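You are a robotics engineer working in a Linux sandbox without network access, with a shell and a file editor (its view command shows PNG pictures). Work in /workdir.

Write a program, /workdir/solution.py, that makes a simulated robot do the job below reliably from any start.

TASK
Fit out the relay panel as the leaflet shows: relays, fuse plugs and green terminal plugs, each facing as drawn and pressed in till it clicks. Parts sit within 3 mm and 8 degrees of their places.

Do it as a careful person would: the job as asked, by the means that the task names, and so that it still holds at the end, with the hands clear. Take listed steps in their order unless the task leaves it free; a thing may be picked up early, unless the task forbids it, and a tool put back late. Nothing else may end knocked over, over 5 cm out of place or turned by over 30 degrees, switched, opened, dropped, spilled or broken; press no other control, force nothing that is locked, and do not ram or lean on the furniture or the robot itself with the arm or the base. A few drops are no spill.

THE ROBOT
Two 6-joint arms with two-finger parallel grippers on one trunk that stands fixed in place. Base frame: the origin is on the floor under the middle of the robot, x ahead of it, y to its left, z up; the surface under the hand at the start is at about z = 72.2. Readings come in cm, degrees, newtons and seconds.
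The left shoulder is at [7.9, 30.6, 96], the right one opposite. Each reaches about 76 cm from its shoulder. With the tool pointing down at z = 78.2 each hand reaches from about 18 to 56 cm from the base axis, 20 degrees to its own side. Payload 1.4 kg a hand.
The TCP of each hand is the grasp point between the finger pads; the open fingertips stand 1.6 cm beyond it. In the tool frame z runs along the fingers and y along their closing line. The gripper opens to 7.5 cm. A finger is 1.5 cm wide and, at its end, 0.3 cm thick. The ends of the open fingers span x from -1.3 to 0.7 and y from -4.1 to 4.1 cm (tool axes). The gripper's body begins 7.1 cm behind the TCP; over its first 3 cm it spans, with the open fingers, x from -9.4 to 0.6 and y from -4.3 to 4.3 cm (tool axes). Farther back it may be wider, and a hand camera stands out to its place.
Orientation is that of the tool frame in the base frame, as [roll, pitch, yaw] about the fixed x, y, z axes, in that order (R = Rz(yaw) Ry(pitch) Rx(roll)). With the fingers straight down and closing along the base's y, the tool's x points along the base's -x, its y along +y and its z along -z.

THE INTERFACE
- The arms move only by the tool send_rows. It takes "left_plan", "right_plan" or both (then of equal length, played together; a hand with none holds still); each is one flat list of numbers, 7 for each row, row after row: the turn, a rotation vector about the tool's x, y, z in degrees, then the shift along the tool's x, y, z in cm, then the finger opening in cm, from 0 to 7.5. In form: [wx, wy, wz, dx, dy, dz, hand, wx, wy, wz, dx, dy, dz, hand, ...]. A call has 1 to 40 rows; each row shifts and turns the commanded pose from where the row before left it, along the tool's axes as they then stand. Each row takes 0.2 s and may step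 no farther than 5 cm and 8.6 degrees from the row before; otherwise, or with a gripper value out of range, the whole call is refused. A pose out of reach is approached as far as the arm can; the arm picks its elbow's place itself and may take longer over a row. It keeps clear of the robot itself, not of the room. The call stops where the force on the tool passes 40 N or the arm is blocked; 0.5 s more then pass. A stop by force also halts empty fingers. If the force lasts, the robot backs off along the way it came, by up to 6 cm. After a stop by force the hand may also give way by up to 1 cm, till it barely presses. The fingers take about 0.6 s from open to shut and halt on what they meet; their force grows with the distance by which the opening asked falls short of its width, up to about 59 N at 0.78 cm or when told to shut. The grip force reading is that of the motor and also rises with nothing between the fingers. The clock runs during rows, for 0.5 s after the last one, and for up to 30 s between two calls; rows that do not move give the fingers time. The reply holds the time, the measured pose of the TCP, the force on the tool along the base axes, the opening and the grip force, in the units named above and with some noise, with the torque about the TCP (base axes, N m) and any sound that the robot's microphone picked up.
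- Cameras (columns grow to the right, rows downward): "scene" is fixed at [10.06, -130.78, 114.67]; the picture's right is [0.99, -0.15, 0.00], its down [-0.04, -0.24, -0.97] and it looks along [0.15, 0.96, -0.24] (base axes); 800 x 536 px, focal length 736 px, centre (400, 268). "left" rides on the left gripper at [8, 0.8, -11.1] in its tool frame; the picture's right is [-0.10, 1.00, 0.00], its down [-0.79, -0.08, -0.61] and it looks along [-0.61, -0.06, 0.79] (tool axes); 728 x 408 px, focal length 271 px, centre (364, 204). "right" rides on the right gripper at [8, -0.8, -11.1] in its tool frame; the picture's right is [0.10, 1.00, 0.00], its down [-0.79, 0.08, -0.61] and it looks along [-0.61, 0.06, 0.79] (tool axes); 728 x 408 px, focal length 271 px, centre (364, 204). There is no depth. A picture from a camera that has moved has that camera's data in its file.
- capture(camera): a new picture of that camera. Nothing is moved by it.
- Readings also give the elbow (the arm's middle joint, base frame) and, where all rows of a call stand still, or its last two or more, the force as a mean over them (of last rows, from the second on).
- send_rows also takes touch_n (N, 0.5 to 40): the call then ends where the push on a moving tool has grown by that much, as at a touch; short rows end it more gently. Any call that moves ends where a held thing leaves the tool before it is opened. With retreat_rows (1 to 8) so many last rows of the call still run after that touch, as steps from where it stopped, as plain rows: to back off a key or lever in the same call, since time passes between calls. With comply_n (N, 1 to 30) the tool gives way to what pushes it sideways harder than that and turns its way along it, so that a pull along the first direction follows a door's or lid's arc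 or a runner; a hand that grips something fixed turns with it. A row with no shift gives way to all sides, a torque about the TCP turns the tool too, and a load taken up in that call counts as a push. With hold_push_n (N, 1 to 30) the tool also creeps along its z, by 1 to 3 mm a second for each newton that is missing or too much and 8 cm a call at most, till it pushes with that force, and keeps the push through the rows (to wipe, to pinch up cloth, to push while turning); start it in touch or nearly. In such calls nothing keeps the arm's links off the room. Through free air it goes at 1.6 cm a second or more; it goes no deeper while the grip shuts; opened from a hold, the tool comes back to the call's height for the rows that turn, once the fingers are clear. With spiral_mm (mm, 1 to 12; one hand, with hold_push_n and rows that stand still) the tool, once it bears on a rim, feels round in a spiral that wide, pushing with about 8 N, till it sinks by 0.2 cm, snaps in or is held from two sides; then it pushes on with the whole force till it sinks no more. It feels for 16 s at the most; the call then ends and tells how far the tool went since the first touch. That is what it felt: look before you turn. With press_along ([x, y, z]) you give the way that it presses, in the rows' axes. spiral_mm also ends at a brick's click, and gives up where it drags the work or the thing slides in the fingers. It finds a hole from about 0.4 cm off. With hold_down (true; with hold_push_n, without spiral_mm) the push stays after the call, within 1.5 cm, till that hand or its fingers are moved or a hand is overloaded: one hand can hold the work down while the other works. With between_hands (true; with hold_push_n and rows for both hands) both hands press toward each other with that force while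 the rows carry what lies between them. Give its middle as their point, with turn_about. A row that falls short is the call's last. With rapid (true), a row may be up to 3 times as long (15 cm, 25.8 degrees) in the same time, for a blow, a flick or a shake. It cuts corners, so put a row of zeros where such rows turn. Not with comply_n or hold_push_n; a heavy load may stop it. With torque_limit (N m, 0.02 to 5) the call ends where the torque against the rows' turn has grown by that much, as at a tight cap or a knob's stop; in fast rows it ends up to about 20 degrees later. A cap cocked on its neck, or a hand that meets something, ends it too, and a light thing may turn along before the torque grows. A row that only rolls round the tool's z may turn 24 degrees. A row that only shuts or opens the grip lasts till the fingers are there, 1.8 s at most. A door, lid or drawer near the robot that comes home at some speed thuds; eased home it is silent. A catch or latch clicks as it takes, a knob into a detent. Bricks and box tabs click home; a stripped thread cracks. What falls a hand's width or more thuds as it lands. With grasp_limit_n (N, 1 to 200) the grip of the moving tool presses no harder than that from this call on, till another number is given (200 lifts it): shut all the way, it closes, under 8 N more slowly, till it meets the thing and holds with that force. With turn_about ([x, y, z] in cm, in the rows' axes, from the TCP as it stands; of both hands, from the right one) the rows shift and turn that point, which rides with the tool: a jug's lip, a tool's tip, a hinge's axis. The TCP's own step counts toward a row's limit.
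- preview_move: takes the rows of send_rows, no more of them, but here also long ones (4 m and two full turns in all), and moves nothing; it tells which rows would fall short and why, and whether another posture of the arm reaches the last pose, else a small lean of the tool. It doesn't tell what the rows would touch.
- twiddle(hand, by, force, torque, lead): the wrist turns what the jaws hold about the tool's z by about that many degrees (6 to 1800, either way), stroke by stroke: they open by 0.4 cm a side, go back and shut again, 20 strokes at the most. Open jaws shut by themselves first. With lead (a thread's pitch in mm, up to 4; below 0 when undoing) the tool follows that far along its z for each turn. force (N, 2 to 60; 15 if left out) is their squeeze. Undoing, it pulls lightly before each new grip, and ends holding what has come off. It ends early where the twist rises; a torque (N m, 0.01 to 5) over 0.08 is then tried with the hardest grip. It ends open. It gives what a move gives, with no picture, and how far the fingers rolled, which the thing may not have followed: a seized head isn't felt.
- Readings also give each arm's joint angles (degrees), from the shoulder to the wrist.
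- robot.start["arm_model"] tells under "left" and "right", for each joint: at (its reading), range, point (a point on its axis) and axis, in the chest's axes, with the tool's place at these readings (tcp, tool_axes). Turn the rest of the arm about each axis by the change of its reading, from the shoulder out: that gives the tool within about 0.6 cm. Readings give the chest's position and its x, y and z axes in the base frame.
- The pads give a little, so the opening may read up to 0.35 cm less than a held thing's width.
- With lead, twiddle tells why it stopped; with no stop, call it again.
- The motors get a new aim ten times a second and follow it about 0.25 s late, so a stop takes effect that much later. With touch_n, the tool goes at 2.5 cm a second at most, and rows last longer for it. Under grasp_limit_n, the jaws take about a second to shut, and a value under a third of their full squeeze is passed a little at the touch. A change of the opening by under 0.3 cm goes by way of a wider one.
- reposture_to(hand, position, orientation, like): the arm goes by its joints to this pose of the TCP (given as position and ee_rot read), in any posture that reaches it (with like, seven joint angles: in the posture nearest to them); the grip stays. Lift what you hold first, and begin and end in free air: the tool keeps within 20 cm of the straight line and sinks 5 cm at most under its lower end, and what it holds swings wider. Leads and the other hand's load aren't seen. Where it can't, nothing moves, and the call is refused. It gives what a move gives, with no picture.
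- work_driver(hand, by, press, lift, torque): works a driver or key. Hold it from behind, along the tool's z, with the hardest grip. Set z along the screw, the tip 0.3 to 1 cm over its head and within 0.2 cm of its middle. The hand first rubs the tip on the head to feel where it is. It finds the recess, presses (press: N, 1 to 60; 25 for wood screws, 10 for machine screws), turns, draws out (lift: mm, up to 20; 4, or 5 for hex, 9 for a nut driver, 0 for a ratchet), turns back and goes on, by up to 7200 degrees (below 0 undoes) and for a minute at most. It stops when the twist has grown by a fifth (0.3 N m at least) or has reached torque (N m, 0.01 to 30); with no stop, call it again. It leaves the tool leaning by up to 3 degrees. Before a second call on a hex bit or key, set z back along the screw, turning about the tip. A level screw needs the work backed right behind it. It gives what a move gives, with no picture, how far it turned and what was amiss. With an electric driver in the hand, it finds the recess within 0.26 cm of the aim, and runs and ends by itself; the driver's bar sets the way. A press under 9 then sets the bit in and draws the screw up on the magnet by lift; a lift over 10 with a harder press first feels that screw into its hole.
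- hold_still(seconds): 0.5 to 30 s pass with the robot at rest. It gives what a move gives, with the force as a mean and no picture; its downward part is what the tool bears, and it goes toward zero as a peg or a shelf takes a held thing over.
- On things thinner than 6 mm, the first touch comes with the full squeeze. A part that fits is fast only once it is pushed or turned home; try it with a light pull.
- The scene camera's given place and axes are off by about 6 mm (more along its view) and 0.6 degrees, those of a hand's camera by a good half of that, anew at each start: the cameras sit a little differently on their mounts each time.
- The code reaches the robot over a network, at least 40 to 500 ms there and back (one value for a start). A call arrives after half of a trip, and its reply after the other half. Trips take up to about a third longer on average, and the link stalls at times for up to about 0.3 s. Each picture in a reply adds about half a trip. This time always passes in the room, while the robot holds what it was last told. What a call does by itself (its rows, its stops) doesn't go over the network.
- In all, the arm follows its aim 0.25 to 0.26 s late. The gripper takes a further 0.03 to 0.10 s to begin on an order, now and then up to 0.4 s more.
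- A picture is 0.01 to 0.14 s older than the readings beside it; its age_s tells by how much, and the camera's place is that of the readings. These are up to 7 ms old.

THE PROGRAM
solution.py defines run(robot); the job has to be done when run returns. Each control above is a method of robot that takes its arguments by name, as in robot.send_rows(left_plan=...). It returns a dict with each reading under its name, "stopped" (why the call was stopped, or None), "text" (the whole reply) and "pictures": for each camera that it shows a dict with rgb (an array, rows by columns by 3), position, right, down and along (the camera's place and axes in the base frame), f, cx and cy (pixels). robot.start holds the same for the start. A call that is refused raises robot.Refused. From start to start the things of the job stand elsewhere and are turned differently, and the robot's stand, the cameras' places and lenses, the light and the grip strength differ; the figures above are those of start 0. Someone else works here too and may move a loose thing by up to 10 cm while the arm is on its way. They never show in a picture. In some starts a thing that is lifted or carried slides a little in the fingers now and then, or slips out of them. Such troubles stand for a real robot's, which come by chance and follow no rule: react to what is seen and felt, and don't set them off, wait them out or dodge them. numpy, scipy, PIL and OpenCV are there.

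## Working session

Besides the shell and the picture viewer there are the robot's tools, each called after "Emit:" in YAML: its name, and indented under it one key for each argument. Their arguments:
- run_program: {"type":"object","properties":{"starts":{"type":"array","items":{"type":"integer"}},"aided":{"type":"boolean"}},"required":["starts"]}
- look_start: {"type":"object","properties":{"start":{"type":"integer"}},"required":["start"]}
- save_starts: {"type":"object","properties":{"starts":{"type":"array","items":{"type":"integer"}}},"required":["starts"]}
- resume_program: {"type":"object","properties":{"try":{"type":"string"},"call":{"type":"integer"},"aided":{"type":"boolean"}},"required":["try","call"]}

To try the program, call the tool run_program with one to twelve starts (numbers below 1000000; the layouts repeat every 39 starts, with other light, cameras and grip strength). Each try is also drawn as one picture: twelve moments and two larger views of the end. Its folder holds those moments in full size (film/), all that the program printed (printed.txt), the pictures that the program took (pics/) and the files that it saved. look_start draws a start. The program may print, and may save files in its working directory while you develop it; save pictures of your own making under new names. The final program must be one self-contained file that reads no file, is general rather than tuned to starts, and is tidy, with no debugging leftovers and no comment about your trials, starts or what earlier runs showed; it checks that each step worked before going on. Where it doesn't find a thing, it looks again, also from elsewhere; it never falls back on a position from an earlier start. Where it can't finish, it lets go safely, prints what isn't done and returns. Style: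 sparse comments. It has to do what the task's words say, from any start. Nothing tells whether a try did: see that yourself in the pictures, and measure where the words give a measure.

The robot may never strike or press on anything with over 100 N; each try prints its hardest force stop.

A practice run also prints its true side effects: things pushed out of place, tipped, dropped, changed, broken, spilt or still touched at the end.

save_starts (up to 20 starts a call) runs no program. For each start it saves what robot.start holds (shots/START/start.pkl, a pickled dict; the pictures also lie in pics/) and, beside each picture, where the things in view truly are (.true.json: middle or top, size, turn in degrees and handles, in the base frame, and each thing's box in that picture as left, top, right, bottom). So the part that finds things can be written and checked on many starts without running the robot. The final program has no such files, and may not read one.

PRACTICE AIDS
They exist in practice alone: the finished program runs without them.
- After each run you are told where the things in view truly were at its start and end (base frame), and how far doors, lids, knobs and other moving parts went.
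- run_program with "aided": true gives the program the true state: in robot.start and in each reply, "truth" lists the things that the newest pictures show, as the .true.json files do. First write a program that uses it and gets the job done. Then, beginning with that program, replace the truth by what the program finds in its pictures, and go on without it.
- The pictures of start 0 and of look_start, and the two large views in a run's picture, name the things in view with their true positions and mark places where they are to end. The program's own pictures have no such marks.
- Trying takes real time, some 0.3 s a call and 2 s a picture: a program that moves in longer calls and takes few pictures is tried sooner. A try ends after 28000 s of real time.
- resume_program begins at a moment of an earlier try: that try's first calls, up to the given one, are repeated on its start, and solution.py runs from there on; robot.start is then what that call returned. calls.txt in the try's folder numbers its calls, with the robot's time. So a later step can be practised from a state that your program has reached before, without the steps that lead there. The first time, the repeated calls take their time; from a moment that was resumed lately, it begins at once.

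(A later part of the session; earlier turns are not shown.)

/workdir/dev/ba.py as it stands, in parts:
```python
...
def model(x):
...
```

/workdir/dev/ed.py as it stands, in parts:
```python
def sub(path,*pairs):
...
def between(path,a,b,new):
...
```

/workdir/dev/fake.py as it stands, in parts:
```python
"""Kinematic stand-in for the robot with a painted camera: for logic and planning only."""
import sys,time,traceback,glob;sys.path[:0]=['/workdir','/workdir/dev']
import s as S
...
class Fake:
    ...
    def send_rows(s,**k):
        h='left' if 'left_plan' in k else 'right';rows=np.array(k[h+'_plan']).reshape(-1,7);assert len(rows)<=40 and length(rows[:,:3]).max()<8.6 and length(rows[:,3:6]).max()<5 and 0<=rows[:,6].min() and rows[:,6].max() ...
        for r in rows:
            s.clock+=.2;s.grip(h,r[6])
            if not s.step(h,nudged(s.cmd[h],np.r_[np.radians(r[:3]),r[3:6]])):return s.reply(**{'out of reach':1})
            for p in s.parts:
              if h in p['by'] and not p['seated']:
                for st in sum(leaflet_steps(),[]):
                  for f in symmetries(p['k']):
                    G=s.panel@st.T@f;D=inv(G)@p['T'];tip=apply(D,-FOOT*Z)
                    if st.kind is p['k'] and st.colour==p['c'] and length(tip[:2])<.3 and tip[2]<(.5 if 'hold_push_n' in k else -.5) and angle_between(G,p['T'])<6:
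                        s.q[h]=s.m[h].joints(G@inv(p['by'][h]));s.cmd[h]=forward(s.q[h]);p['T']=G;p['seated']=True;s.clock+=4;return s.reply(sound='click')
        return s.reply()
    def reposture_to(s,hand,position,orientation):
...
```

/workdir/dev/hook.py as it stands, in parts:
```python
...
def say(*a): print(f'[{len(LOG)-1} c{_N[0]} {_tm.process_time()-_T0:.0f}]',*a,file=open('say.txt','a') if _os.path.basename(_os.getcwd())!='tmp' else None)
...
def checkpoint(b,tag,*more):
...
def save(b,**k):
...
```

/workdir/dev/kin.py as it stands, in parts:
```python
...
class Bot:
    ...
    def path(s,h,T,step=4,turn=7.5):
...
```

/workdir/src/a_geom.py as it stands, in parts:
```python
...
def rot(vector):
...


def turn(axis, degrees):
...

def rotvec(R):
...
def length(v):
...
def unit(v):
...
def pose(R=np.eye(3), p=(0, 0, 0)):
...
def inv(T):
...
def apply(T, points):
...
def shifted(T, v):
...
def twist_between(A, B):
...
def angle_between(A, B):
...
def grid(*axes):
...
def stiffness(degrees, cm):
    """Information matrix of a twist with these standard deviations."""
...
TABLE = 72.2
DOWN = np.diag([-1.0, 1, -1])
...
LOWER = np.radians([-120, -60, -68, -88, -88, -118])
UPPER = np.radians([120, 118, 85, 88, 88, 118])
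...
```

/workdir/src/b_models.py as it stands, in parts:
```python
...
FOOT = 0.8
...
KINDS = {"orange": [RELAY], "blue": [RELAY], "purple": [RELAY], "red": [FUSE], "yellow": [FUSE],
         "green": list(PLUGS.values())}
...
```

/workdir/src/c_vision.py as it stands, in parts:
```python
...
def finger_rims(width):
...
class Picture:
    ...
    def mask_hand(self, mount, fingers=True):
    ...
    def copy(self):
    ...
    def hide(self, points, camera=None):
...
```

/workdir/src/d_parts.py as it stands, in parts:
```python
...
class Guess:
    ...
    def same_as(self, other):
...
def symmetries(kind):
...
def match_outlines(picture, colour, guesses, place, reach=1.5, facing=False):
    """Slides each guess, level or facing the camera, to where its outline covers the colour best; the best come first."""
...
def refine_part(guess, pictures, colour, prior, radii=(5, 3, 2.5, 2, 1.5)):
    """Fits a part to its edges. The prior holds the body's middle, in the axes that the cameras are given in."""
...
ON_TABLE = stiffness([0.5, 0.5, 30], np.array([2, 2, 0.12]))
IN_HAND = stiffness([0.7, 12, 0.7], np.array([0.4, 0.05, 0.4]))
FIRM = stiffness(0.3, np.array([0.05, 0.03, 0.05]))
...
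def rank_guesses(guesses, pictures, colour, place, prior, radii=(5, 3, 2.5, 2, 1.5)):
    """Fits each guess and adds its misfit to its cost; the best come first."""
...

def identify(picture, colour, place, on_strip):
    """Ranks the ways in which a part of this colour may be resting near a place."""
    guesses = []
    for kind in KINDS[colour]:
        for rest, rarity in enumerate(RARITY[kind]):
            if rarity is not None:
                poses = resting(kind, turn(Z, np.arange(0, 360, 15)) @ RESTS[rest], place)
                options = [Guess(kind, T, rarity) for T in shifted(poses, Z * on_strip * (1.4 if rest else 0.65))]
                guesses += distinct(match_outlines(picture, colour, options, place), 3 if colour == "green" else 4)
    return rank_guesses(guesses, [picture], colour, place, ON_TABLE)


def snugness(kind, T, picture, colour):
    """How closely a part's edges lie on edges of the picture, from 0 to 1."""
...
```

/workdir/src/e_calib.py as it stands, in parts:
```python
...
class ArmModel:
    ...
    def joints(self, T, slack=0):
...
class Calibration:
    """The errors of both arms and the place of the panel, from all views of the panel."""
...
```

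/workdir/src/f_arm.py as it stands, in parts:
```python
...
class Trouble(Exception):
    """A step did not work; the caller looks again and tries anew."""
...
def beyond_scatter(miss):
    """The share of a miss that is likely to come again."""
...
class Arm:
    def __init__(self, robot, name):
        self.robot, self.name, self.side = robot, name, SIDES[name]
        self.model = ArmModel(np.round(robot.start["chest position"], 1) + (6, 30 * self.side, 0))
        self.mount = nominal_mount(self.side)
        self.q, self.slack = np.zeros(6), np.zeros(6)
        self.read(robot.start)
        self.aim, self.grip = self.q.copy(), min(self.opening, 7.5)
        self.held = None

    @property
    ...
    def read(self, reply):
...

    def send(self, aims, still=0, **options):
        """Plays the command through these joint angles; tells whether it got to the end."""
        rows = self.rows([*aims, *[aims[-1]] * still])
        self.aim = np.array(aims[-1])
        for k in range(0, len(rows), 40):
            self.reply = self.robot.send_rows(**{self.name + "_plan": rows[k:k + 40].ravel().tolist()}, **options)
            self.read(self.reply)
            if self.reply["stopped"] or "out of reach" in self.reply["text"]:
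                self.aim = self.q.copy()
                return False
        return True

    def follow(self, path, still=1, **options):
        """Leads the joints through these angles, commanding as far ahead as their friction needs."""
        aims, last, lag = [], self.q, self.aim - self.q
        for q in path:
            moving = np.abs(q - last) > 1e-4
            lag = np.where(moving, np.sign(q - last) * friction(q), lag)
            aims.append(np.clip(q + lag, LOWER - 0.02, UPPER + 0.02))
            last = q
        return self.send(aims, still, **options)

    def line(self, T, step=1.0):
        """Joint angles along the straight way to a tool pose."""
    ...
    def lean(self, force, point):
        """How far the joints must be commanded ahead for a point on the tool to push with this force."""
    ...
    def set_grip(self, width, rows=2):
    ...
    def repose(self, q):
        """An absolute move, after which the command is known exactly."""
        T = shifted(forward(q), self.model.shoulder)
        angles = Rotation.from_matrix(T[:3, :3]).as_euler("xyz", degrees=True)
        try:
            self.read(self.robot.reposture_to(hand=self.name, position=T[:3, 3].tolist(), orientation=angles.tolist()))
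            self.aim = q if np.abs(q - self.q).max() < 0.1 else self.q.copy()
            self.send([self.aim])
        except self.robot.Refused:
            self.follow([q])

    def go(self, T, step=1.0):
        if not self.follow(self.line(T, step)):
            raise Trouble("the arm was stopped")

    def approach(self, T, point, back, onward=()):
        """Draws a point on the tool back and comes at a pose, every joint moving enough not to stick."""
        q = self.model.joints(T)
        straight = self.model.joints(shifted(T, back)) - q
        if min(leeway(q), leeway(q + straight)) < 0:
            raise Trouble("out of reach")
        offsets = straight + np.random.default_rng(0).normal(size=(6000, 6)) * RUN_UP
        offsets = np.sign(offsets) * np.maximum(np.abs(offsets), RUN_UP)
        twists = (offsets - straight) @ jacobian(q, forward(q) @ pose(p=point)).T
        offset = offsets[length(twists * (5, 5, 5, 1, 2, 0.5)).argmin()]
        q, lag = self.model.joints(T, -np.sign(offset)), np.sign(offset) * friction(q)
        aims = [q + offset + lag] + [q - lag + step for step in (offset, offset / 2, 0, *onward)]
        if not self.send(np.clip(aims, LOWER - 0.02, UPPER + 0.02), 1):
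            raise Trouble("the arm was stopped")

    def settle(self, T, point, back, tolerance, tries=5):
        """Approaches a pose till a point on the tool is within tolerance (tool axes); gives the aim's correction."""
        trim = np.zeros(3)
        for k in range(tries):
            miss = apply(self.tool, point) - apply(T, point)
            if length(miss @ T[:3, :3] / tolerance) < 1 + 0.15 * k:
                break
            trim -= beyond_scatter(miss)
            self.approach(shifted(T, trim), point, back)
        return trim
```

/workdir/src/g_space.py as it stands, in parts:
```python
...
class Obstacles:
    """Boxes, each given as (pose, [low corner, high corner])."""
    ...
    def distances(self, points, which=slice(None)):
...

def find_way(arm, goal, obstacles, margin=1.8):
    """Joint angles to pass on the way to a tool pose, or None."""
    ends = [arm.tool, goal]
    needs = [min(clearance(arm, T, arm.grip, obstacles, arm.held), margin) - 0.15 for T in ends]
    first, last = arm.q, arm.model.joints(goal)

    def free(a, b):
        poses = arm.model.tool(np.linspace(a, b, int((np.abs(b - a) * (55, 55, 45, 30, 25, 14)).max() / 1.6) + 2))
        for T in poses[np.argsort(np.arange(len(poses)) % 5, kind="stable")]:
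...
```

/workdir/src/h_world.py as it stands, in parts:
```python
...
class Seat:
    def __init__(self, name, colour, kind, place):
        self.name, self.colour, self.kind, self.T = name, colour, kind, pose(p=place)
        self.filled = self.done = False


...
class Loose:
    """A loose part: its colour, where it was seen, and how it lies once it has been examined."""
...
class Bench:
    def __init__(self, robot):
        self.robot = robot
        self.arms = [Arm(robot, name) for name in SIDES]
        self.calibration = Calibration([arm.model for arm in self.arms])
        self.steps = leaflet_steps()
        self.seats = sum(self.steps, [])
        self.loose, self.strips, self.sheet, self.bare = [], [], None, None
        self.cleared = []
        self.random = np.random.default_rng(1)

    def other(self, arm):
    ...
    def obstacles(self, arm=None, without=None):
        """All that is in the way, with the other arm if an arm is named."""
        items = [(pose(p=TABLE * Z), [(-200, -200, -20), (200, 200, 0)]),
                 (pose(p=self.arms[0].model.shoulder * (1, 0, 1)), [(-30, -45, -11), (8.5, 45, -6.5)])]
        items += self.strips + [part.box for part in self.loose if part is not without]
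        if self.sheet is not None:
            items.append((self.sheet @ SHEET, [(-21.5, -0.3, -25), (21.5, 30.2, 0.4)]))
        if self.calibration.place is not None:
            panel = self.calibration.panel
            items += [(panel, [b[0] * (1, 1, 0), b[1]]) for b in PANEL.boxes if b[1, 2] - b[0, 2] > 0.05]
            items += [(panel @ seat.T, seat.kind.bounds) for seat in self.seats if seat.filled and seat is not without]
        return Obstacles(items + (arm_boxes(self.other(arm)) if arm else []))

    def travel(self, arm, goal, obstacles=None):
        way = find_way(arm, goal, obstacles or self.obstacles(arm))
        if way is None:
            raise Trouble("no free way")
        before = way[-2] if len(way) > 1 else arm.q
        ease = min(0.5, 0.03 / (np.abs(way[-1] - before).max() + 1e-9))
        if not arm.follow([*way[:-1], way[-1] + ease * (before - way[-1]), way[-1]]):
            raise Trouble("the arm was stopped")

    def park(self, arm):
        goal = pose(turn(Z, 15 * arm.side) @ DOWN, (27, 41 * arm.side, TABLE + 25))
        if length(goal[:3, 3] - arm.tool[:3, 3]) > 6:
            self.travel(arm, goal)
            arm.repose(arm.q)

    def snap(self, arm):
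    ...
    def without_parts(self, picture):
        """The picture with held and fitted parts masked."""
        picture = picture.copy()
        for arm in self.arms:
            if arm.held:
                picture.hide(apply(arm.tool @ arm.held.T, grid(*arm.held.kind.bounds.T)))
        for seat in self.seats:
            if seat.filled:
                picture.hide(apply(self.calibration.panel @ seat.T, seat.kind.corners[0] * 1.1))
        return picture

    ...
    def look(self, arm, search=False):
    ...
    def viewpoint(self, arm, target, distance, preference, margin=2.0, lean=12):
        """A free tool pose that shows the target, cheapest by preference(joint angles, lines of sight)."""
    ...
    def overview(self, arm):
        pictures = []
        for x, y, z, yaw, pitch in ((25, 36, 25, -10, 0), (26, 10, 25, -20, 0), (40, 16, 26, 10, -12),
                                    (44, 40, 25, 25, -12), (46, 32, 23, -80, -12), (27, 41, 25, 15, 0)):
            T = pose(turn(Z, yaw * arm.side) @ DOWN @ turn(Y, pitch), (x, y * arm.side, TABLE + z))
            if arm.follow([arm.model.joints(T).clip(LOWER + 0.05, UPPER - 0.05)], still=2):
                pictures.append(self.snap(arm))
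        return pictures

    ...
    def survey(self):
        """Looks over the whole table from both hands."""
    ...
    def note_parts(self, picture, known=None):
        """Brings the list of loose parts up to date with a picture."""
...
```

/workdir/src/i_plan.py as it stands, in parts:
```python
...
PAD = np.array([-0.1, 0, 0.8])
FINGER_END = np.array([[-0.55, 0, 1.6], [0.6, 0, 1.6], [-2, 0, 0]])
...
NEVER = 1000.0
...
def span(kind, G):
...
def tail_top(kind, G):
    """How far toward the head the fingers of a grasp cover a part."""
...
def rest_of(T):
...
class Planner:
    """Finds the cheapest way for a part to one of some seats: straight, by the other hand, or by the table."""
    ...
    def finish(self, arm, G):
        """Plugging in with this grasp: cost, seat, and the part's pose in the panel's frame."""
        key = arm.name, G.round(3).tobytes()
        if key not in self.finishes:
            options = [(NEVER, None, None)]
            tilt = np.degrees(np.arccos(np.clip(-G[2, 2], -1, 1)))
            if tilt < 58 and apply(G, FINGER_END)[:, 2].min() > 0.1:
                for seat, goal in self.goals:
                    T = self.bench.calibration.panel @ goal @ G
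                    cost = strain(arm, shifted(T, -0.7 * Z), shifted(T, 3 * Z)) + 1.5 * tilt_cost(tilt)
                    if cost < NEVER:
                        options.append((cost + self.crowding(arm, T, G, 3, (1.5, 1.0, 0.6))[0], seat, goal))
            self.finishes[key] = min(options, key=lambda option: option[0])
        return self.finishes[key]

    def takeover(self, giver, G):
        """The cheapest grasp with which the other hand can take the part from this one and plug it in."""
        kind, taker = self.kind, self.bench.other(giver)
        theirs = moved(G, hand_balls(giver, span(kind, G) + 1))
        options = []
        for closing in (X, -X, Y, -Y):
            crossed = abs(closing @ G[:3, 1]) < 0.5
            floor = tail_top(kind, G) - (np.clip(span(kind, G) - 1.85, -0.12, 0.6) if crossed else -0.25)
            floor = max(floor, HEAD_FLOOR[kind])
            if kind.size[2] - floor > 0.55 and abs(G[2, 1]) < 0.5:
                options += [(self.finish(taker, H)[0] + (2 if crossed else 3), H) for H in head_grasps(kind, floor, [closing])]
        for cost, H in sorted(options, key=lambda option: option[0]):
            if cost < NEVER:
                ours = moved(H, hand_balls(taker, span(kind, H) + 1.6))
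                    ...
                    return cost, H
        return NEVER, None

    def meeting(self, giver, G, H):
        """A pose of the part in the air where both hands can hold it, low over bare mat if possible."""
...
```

View /workdir/v/a.png

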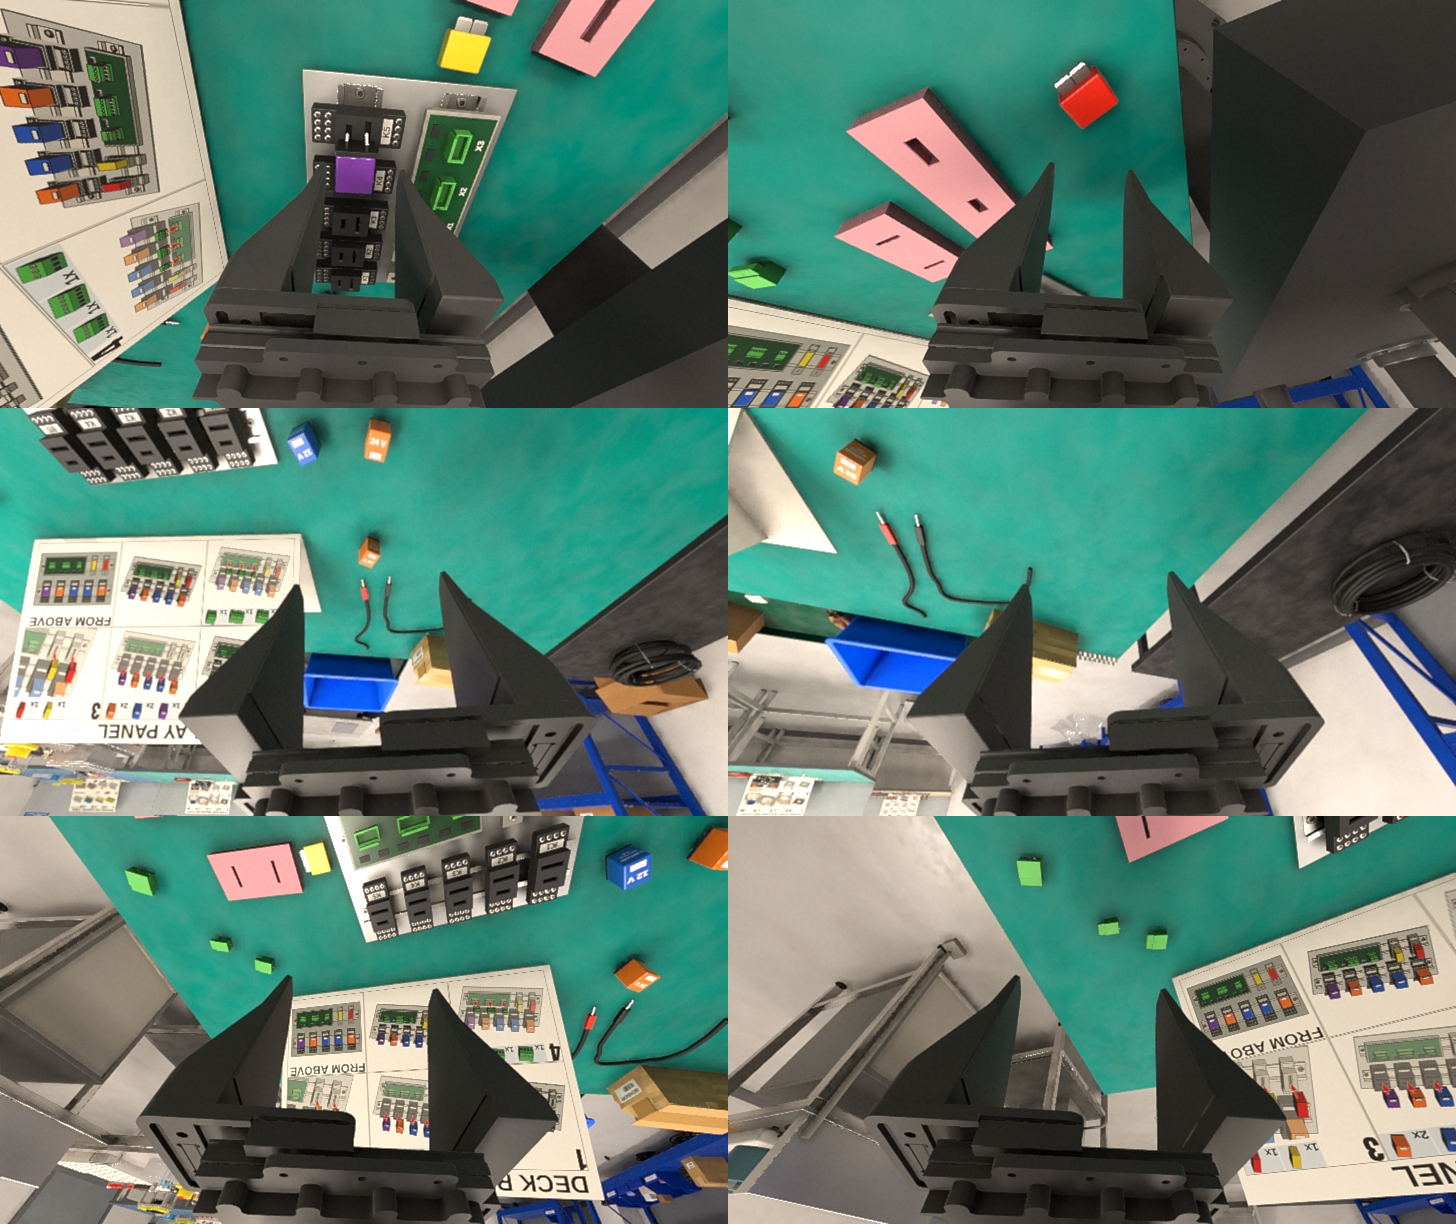

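```bash
cd /workdir && cat > src/j_skills.py <<'EOF'
# ---------------------------------------------------------------- handling the parts

PAD_GIVE = 0.1
# Where the foot is aimed in turn, from the middle of its socket, and how hard it is then pressed.
TOUCHES = [(0, 0, 18), (0, 0, 22), (0.2, 0, 20), (-0.2, 0, 20), (0, 0.2, 20), (0, -0.2, 20), (0, 0, 28)]


class Held(Guess):
    """A part in the hand; its pose is given in the tool's frame."""

    def __init__(self, kind, T, colour):
        axis = np.abs(T[1, :3]).argmax()
        normal, middle = T[:3, axis] * np.sign(T[1, axis]), kind.bounds.mean(0)
        R = rot(unit(np.cross(normal, Y)) * np.arccos(min(normal[1], 1))) @ T[:3, :3]
        super().__init__(kind, pose(R, apply(T, middle) * (1, 0, 1) - R @ middle))
        self.colour = colour

    @property
    def width(self):
        return span(self.kind, inv(self.T)) - PAD_GIVE


class Fitter(Bench):
    def clear_for(self, arm):
        self.park(self.other(arm))
        return arm

    def close_look(self, arm, place, earlier=()):
        """A picture of a place from nearby, and from another side than earlier ones."""
        def preference(q, sight):
            cost = 0.5 * length(q - arm.q) + 6 * np.abs(sight[:, 2] + 0.88)
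            return cost + sum(2 * unit(sight[:, :2]) @ unit((place - p.camera[:3, 3])[:2]) for p in earlier)

        self.travel(arm, self.viewpoint(arm, place, 19, preference))
        return self.look(arm)

    def examine(self, part, kinds):
        """Finds out how a loose part lies; gives the ranked guesses."""
        arm = self.clear_for(self.arms[int(part.place[1] < 0)])
        picture = self.close_look(arm, part.place)
        part.guess = None
        self.note_parts(picture)
        if part not in self.loose:
            raise Trouble("the part is no longer there")
        guesses = identify(picture, part.colour, kinds, part.place, self.on_strip(part.place))
        show(picture, 'examine', part.colour, guesses)
        pictures = [picture]
        while guesses[1].cost - guesses[0].cost < 0.6 and len(pictures) < 3:
            pictures.append(self.close_look(arm, guesses[0].centre, pictures))
            guesses = self.review(part, guesses, pictures[-1])
        part.guess, part.place = guesses[0], guesses[0].centre
        self.note_parts(pictures[-1], part)
        return guesses

    def on_strip(self, place):
        return bool(self.strips) and Obstacles(self.strips).distances(np.r_[place[:2], TABLE + 0.7][None]).min() < -0.3

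    def review(self, part, guesses, picture):
        place = guesses[0].centre
        guesses = match_outlines(picture, part.colour, guesses[:14], place, 1.2)
        guesses = rank_guesses(guesses, [picture], part.colour, place, ON_TABLE)
        show(picture, 'review', part.colour, guesses, guesses[0].centre - place)
        return guesses

    def reach_round(self, arm, T, rise, spare):
        """Brings the open fingers round a part, from where they stand clear of it."""
        above, back = shifted(T, rise), 1.2 * unit(rise)
        arm.go(above)
        trim = arm.settle(above, PAD, back, (0.5, max(spare - 0.3, 0.15), 0.5))
        arm.go(shifted(T, trim))
        arm.settle(T, PAD, back, (0.14, 0.25, 0.16), trim)
        say('reached', twist_between(T, arm.tool)[3:], trim)

    def pick(self, part, seats):
        checkpoint(self, 'pick', part, seats)
        part.tries += 1
        guesses = self.examine(part, {seat.kind: None for seat in seats})
        cost, arm, G, opening = Planner(self, part.guess.kind, seats, part).pick(part.guess, 2 * (part.tries - 1))
        if arm is None:
            raise Trouble("no way to grasp it")
        say('pick', arm.name, cost, G[:3, 1], G[:3, 2], opening)
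        self.clear_for(arm)
        T = part.guess.T @ G
        rise = apply(part.guess.T, grid(*part.guess.kind.bounds.T))[:, 2].max() + 0.5 - apply(T, FINGER_END)[:, 2].min()
        arm.grip = opening
        self.travel(arm, shifted(T, Z * (rise + 0.9)))
        picture = self.look(arm)
        guess = self.review(part, guesses, picture)[0]
        if not guess.same_as(part.guess) or snugness(guess.kind, guess.T, picture, part.colour) < 0.3:
            part.guess = None
            self.note_parts(picture)
            raise Trouble("it does not lie as it seemed to")
        flip = min(symmetries(guess.kind), key=lambda S: angle_between(guess.T @ S, part.guess.T))
        self.reach_round(arm, guess.T @ flip @ G, Z * rise, (opening - span(guess.kind, G)) / 2)
        in_hand = inv(arm.tool) @ guess.T
        arm.set_grip(0, 4)
        held = min((Held(seat.kind, in_hand, part.colour) for seat in seats),
                   key=lambda held: abs(held.width - arm.opening) + 0.01 * (held.kind is not guess.kind))
        say('shut', arm.opening, held.width, held.kind.name)
        if abs(held.width - arm.opening) > 0.22:
            arm.set_grip(opening, 3)
            arm.go(shifted(arm.tool, Z * (rise + 1)))
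            raise Trouble("the grasp missed")
        arm.held = held
        self.loose.remove(part)
        self.cleared.append(part.place)
        arm.go(shifted(arm.tool, 3.5 * Z))
        self.see_held(arm, self.look(arm))
        return arm

    def see_held(self, arm, picture):
        """Finds how the part sits in the fingers; it may have slid since the last picture."""
        held, view = arm.held, picture.copy()
        view.camera = arm.mount
        view.mask_hand(arm.mount, fingers=False)
        firm = refine_part(held, [view], held.colour, FIRM, (2.5, 2, 1.5))[0]
        slid = refine_part(held, [view], held.colour, IN_HAND, (9, 6, 4, 2.5, 2, 1.5))[0]
        scores = [snugness(held.kind, T, view, held.colour) for T in (firm, slid)]
        T = slid if scores[1] > scores[0] + 0.08 else firm
        show(picture, 'held', held.colour, [Guess(held.kind, arm.tool @ T)], np.array(scores), np.degrees(rotvec(T @ inv(held.T))), apply(T, held.kind.centre) - held.centre, arm.opening)
        held.T = T

    def hand_over(self, giver, H, planner):
        checkpoint(self, 'hand over', giver)
        taker, held = self.other(giver), giver.held
        kind, G = held.kind, inv(held.T)
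        P = planner.meeting(giver, G, H)
        say('meet', P[:3, 3], H[:3, 1], H[:3, 2], tail_top(kind, G))
        self.travel(giver, P @ G)
        self.see_held(giver, self.look(giver))
        H = planner.takeover(giver, inv(held.T), like=H)[1]
        if H is None:
            raise Trouble("the part has slid")
        taker.grip = span(kind, H) + 1.6
        self.travel(taker, giver.tool @ held.T @ shifted(H, 7 * Z))
        shift, rise = np.zeros(3), kind.size[2] + 0.4 - apply(H, FINGER_END)[:, 2].min()
        try:
            for extra in (2.5, 0.4):
                taker.go(shifted(giver.tool @ held.T, shift) @ shifted(H, (rise + extra) * Z))
                shift = self.see_offered(giver, shift, self.look(taker))
            offered = shifted(giver.tool @ held.T, shift)
            self.reach_round(taker, offered @ H, rise * offered[:3, 2], 0.8)
            taken = Held(kind, inv(taker.tool) @ shifted(giver.tool @ held.T, shift), held.colour)
            taker.set_grip(0, 4)
            say('taken', taker.opening, taken.width, self.snap(giver).width)
            if abs(taken.width - taker.opening) > 0.3:
                raise Trouble("the other hand missed the part")
        except Trouble:
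            taker.set_grip(span(kind, H) + 1.6, 3)
            taker.go(shifted(taker.tool, 5 * P[:3, 2]))
            raise
        giver.held, taker.held = None, taken
        giver.set_grip(span(kind, G) + 1.4, 3)
        giver.go(shifted(giver.tool @ pose(p=-4 * Z), -1.5 * P[:3, 2]))
        self.park(giver)
        self.see_held(taker, self.look(taker))

    def see_offered(self, giver, shift, picture):
        """How far the part in one hand is, for the other hand's camera, from where its own arm has it."""
        held = giver.held
        guess = Guess(held.kind, shifted(giver.tool @ held.T, shift))
        guess = match_outlines(picture, held.colour, [guess], guess.centre, 1.0, facing=True)[0]
        for _ in range(2):
            view, tool = picture.copy(), guess.T @ inv(held.T)
            eye = apply(inv(tool), view.camera[:3, 3])
            for rim in finger_rims(giver.opening):
                if eye[1] / rim[4, 1] > 1:
                    view.hide(apply(tool, np.vstack([rim, rim[-1] * (1, 0, 1) + rim[4] * Y])))
            guess = rank_guesses([guess], [view], held.colour, guess.centre, stiffness(1, 0.3), (8, 5, 3, 2.5, 2, 1.5))[0]
        show(picture, 'offered', held.colour, [guess], guess.centre - apply(giver.tool, held.centre), angle_between(guess.T, giver.tool @ held.T))
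        return guess.centre - apply(giver.tool, held.centre)

    def put_down(self, arm, P):
        say('put down', P[:3, 3])
        held = arm.held
        self.travel(arm, shifted(P @ inv(held.T), 2 * Z))
        self.see_held(arm, self.look(arm))
        arm.go(shifted(P @ inv(held.T), 0.8 * Z))
        arm.go(shifted(P @ inv(held.T), -0.25 * Z), 0.3)
        part = Loose(held.colour, apply(P, held.kind.centre))
        part.votes, part.guess = 4, Guess(held.kind, P)
        self.loose.insert(0, part)
        self.let_go(arm, 2)

    def let_go(self, arm, wider):
        arm.held = None
        arm.send([arm.q])
        arm.set_grip(arm.opening + wider, 3)
        arm.go(shifted(arm.tool, 3.5 * Z))

    def sight_seat(self, arm, goal):
        """The pose that the held part is to have, as this arm has it."""
        picture = self.look(arm, search=True)
        self.see_held(arm, picture)
        P = (self.calibration.panel if picture.panel is None else picture.panel) @ goal
        say('sight', twist_between(P, arm.tool @ arm.held.T) * ([57.3] * 3 + [1] * 3), picture.panel is not None and twist_between(self.calibration.panel @ goal, P)[3:])
        if length(twist_between(P, arm.tool @ arm.held.T)[3:5]) > 2 or angle_between(P, arm.tool @ arm.held.T) > 12:
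            raise Trouble("the part is not over its seat")
        return P

    def touch_down(self, arm, T, foot, trim):
        """Sets the foot down lightly till it lands close enough; gives the aim's correction."""
        sink = arm.model.joints(shifted(T, -0.45 * Z)) - arm.model.joints(T)
        for k in range(8):
            arm.approach(shifted(T, trim), foot, 1.5 * Z, [sink])
            miss = apply(arm.tool, foot) - apply(T, foot)
            say('touch', miss, arm.heard)
            trim = trim - beyond_scatter(miss * (1, 1, 0)) - Z * max(miss[2] + 0.1, 0)
            if arm.clicked or length(miss[:2]) < 0.11 + 0.015 * k and miss[2] < 0.05:
                break
        return trim

    def press(self, arm, foot, most):
        rest = arm.aim
        for forces in ((3, 6, 9, 12, 14), np.linspace(15, most, 4)):
            if not arm.clicked:
                arm.send([rest + arm.lean(-force * Z, foot) for force in forces], 1)
                say('press', forces[-1], arm.force, arm.heard, apply(arm.tool, foot))
        arm.send([(arm.aim + arm.q) / 2, arm.q], 1)

    def plug_in(self, arm, seat, goal):
        held = arm.held
        self.travel(arm, self.calibration.panel @ shifted(goal, (FOOT + 1.6) * Z) @ inv(held.T))
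        checkpoint(self, 'plug in ' + seat.name, arm, seat, goal)
        trim, arm.heard = np.zeros(3), ""
        for x, y, force in TOUCHES:
            P = self.sight_seat(arm, goal)
            foot = apply(held.T, -FOOT * Z)
            fast = (inv(P) @ arm.tool @ held.T)[2, 3] < 0.2
            if not fast:
                trim = self.touch_down(arm, P @ pose(p=(x, y, FOOT)) @ inv(held.T), foot, trim)
            self.press(arm, foot, force)
            if fast or arm.clicked:
                seat.filled = True
                say('seated', seat.name, self.sight_seat(arm, goal)[2, 3])
                self.let_go(arm, 1.1)
                return
            arm.go(shifted(arm.tool, 1.7 * Z))
        raise Trouble("it does not click in")
EOF
cat > src/k_main.py <<'EOF'
# ---------------------------------------------------------------- the job

class Job(Fitter):
    @property
    def holder(self):
        return next((arm for arm in self.arms if arm.held), None)

    def carry_on(self, arm, seats, give_up=False):
        """Takes the held part one stage further."""
        held = self.clear_for(arm).held
        planner = Planner(self, held.kind, [seat for seat in seats if seat.colour == held.colour])
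        G = inv(held.T)
        finish, seat, goal = planner.finish(arm, G)
        takeover, H = planner.takeover(arm, G)
        put_down, P = planner.put_down(arm, G, arm.tool @ held.T)
        say('next', finish, takeover, put_down)
        if P is not None and (give_up or put_down + 1 < min(finish, takeover)):
            self.put_down(arm, P)
        elif finish < min(takeover + 1, NEVER):
            self.plug_in(arm, seat, goal)
        elif H is not None:
            self.hand_over(arm, H, planner)
        else:
            raise Trouble("no way on with this grasp")

    def fetch(self, seats):
        colours = {seat.colour for seat in seats}
        parts = [part for part in self.loose if part.colour in colours and part.tries < 4]
        if not parts:
            for arm in self.arms:
                self.park(arm)
            self.survey()
            return
        part = min(parts, key=lambda part: part.tries + 1.5 * (part.votes < 3))
        self.pick(part, [seat for seat in seats if seat.colour == part.colour])

    def do_step(self, step):
        setbacks = 0
        for _ in range(12 + 8 * len(step)):
            seats = [seat for seat in step if not seat.filled]
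            if not seats:
                return
            try:
                if self.holder:
                    self.carry_on(self.holder, seats, give_up=setbacks > 1)
                else:
                    self.fetch(seats)
                setbacks = 0
            except Trouble as trouble:
                print("Trying again:", trouble)
                say('TROUBLE', trouble)
                setbacks += 1

    def report(self):
        missing = [f"{seat.name} ({seat.colour} {seat.kind.name})" for seat in self.seats if not seat.filled]
        print("Not fitted: " + ", ".join(missing) if missing else "All parts have clicked in.")


def run(robot):
    job = Job(robot)
    for arm in job.arms:
        arm.repose(arm.model.joints(arm.rest))
    for step in job.steps:
        job.do_step(step)
    for arm in job.arms:
        job.park(arm)
    job.report()
EOF
cat > /tmp/e.py <<'EOF'
import sys;sys.path[:0]=['/workdir/dev']
from ed import *
sub('f_arm.py','tolerance, tries=5):','tolerance, trim=np.zeros(3)):','''        trim = np.zeros(3)
        for k in range(tries):''','        for k in range(6):','trim -= beyond_scatter(miss)','trim = trim - beyond_scatter(miss)',
'''        self.held = None
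''','''        self.rest = pose(turn(Z, 15 * self.side) @ DOWN, (27, 41 * self.side, TABLE + 25))
        self.held, self.heard, self.pair = None, "", [self]

    @property
    def clicked(self):
        return "snap" in self.heard or "click" in self.heard
''')
between('f_arm.py','    def send(self','    def follow(','''    def take(self, reply):
        self.heard += str(reply.get("heard", ""))
        for arm in self.pair:
            arm.read(reply)

    def send(self, aims, still=0):
        """Plays the command through these joint angles."""
        if not np.isfinite(aims).all():
            raise Trouble("out of reach")
        rows = self.rows([*aims, *[aims[-1]] * still])
        self.aim = np.array(aims[-1])
        for k in range(0, len(rows), 40):
            reply = self.robot.send_rows(**{self.name + "_plan": rows[k:k + 40].ravel().tolist()})
            self.take(reply)
            problem = reply["stopped"] or "out of reach" in reply["text"] and "out of reach"
            if problem:
                say('STOP', {k: v for k, v in reply.items() if not k.startswith(('left_', 'right_', 'chest', 'text', 'pic'))})
                self.repose(self.q)
            for arm in self.pair:
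                if arm.held and arm.opening < 0.45:
                    arm.held, problem = None, "the part slipped out"
            if problem:
                raise Trouble(problem)

''')
sub('f_arm.py','def follow(self, path, still=1, **options):','def follow(self, path, still=1):','        return self.send(aims, still, **options)','        self.send(aims, still)',
'''        if not self.follow(self.line(T, step)):
            raise Trouble("the arm was stopped")
''','        self.follow(self.line(T, step))\n','''        if not self.send(np.clip(aims, LOWER - 0.02, UPPER + 0.02), 1):
            raise Trouble("the arm was stopped")
''','        self.send(np.clip(aims, LOWER - 0.02, UPPER + 0.02), 1)\n')
between('f_arm.py','        try:\n            self.read(self.robot.reposture_to','    def go(','''        try:
            self.take(self.robot.reposture_to(hand=self.name, position=T[:3, 3].tolist(), orientation=angles.tolist()))
            self.aim = q if np.abs(q - self.q).max() < 0.1 else self.q
        except self.robot.Refused:
            self.aim = self.q

''')
sub('h_world.py','''        if not arm.follow([*way[:-1], way[-1] + ease * (before - way[-1]), way[-1]]):
            raise Trouble("the arm was stopped")
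''','        arm.follow([*way[:-1], way[-1] + ease * (before - way[-1]), way[-1]])\n',
'''        goal = pose(turn(Z, 15 * arm.side) @ DOWN, (27, 41 * arm.side, TABLE + 25))
        if length(goal[:3, 3] - arm.tool[:3, 3]) > 6:
            self.travel(arm, goal)''','''        if length(arm.rest[:3, 3] - arm.tool[:3, 3]) > 6:
            self.travel(arm, arm.rest)''',
'''            if arm.follow([arm.model.joints(T).clip(LOWER + 0.05, UPPER - 0.05)], still=2):
                pictures.append(self.snap(arm))''','''            arm.follow([arm.model.joints(T).clip(LOWER + 0.05, UPPER - 0.05)], still=2)
            pictures.append(self.snap(arm))''',
'        pictures = []\n        for x, y, z, yaw','        pictures, arm.grip = [], 7.5\n        for x, y, z, yaw',
'self.filled = self.done = False','self.filled = False',
'''        self.calibration = Calibration(''','''        for arm in self.arms:
            arm.pair = self.arms
        self.calibration = Calibration(''',
'[(-30, -45, -11), (8.5, 45, -6.5)])]','[(-30, -45, -11.5), (9.5, 45, -6)]),\n                 (pose(p=TABLE * Z), [(82, -80, 0), (120, 80, 14)])]')
sub('d_parts.py','def identify(picture, colour, place, on_strip):','def identify(picture, colour, kinds, place, on_strip):','    for kind in KINDS[colour]:\n        for rest','    for kind in kinds:\n        for rest')
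sub('i_plan.py','def takeover(self, giver, G):','def takeover(self, giver, G, like=None):','            if cost < NEVER:\n                ours','            if cost < NEVER and (like is None or angle_between(H, like) < 15):\n                ours')
sub('g_space.py','def find_way(arm, goal, obstacles, margin=1.8):','def find_way(arm, goal, obstacles, margin):')
sub('h_world.py','''    def travel(self, arm, goal, obstacles=None):
        way = find_way(arm, goal, obstacles or self.obstacles(arm))
''','''    def travel(self, arm, goal):
        obstacles = self.obstacles(arm)
        way = find_way(arm, goal, obstacles, 1.8) or find_way(arm, goal, obstacles, 0.6)
''')
EOF
python3 /tmp/e.py
cat >> dev/hook.py <<'EOF'
def show(p,tag,colour,g,*more):
    p.extra=dict(fit=(g[0].kind.name,g[0].T),tag=tag,colour=colour)
    say(tag,colour,[(x.kind.name[:5],rest_of(x.T),round(float(x.cost),2)) for x in g[:3]] if len(g)>1 else '','snug %.2f'%snugness(g[0].kind,g[0].T,p,colour) if tag!='held' else '',*more)
_run=run
def run(robot):
    try:_run(robot)
    finally:save(BENCH)
EOF
sed -i "s/sound='click'/heard='snap'/; s/(.5 if 'hold_push_n' in k else -.5)/-.6/" dev/fake.py
export OPENBLAS_NUM_THREADS=1; python3 build.py dev/hook.py && timeout 550 python3 dev/fake.py 0; grep -c . /tmp/fake0.txt; grep -B2 TROUBLE /tmp/fake0.txt | head -40; tail -5 /tmp/fake0.txt
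```

```text
1945 lines
0 seated 9 of 10 clock 764 pics 137 calls 326 cpu 53 hits [('panel', -0.2, 33), ('orange', -0.7, 33), ('panel', -0.2, 35), ('orange', -0.7, 35), ('panel', -0.3, 46), ('blue', -1.0, 46)]
346
[33 c90 14] sight [-2.25  1.85 -0.6  -1.92 -1.19 -1.62] [ 0.03 -0.01 -0.02]
Trying again: the part is not over its seat
[33 c90 14] TROUBLE the part is not over its seat
--
[35 c99 15] sight [-2.29  1.8  -0.58 -1.91 -1.18 -1.61] [ 0.02 -0.01 -0.02]
Trying again: the part is not over its seat
[35 c99 15] TROUBLE the part is not over its seat
--
[46 c144 20] sight [-3.7   7.58  0.23 -3.49 -1.84 -4.53] [ 0.03 -0.01 -0.01]
Trying again: the part is not over its seat
[46 c144 20] TROUBLE the part is not over its seat
--
[48 c152 21] sight [-3.69  7.59  0.29 -3.5  -1.84 -4.53] [ 0.02 -0.01 -0.01]
Trying again: the part is not over its seat
[48 c152 21] TROUBLE the part is not over its seat
--
[60 c201 25] sight [-5.73  5.25  0.75 -1.14 -3.05 -3.49] [-0.01  0.   -0.01]
Trying again: the part is not over its seat
[60 c201 25] TROUBLE the part is not over its seat
--
[66 c227 27] sight [-9.33  6.99 -1.5  -3.32 -3.48 -6.17] [ 0.01  0.02 -0.01]
Trying again: the part is not over its seat
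[66 c227 27] TROUBLE the part is not over its seat
--
[102 c358 41] sight [-2.69  8.24  0.21 -3.94 -1.39 -4.37] [ 0.01 -0.01 -0.01]
Trying again: the part is not over its seat
[102 c358 41] TROUBLE the part is not over its seat
--
[114 c401 45] sight [-2.85 10.8   0.68 -5.13 -1.56 -5.61] False
Trying again: the part is not over its seat
[114 c401 45] TROUBLE the part is not over its seat
--
[116 c409 46] sight [-2.83 10.81  0.69 -5.11 -1.53 -5.6 ] False
Trying again: the part is not over its seat
[116 c409 46] TROUBLE the part is not over its seat
--
[124 c436 50] sight [18.1   0.37 -0.4  -0.03  0.58 -0.07] [-0.01 -0.01  0.  ]
Trying again: the part is not over its seat
[124 c436 50] TROUBLE the part is not over its seat
--
[135 c477 53] touch [-0.02  0.16 -0.62] snap
[136 c479 53] held green   [0.35 0.48] [-0.39  1.87 -0.15] [-0.57 -0.03 -0.33] 1.5
[136 c479 53] sight [0.83 1.47 0.29 0.39 0.1  0.99] [ 0.01  0.   -0.01]
[136 c479 53] seated X1 75.80726106039107
All parts have clicked in.
```

Emit:
run_program:
  starts: [0]

```text
start 0: the program ran to its end; ended at 1044 s after 614 calls; force stops 0; side effects: none; picture: runs/017_start0/film.png
truly, at the start (base frame, cm): relay panel middle [39.9, -9.0, 74.2], turned -77.0 degrees; orange relay middle [40.7, 16.5, 74.4], turned 85.0 degrees; blue relay middle [26.2, 32.8, 75.1], turned -68.0 degrees; blue relay middle [42.1, 8.7, 74.4], turned -61.0 degrees; orange relay middle [55.9, 17.7, 74.4], turned -112.0 degrees; purple relay middle [25.3, -11.0, 74.4], turned -112.0 degrees; red fuse plug middle [21.4, -39.5, 72.8], turned 107.0 degrees; yellow fuse plug middle [40.1, -24.5, 72.8], turned 99.0 degrees; three way terminal plug middle [50.7, -41.0, 73.0], turned 171.0 degrees; five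 way terminal plug middle [41.6, -47.4, 73.0], turned -111.0 degrees; four way terminal plug middle [54.4, -35.5, 73.0], turned 164.0 degrees; fuse strip middle [41.3, -31.8, 72.9], turned -86.0 degrees; plug strip middle [32.5, -34.5, 72.9], turned -90.0 degrees; relay strip middle [30.1, 23.1, 72.9], turned -68.0 degrees; leaflet middle [68.1, -12.2, 85.5], turned -81.0 degrees
truly, at the end (base frame, cm): relay panel middle [39.9, -9.0, 74.2], turned -77.0 degrees; orange relay middle [44.9, -12.5, 77.7], turned -77.0 degrees; blue relay middle [43.8, -8.0, 77.7], turned -76.0 degrees; blue relay middle [42.7, -3.7, 77.7], turned -76.0 degrees; orange relay middle [41.7, 0.6, 77.7], turned -78.0 degrees; purple relay middle [45.9, -16.8, 77.7], turned -77.0 degrees; red fuse plug middle [33.7, -1.0, 76.8], turned 103.0 degrees; yellow fuse plug middle [34.6, -4.7, 76.8], turned 102.0 degrees; three way terminal plug middle [35.4, -9.5, 76.3], turned -76.0 degrees; five way terminal plug middle [36.4, -13.6, 76.3], turned -76.0 degrees; four way terminal plug middle [37.5, -18.1, 76.3], turned -75.0 degrees; plug strip middle [32.5, -34.5, 72.9], turned -90.0 degrees; fuse strip middle [41.3, -31.8, 72.9], turned -86.0 degrees; relay strip middle [30.1, 23.1, 72.9], turned -68.0 degrees
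Trying again: out of reach
Trying again: it does not lie as it seemed to
Trying again: out of reach
Trying again: out of reach
Trying again: out of reach
Trying again: out of reach
Trying again: out of reach
Trying again: out of reach
Trying again: out of reach
Trying again: out of reach
Trying again: it does not lie as it seemed to
Trying again: the other hand missed the part
Trying again: no room to change hands
Trying again: no room to change hands
All parts have clicked in.
```

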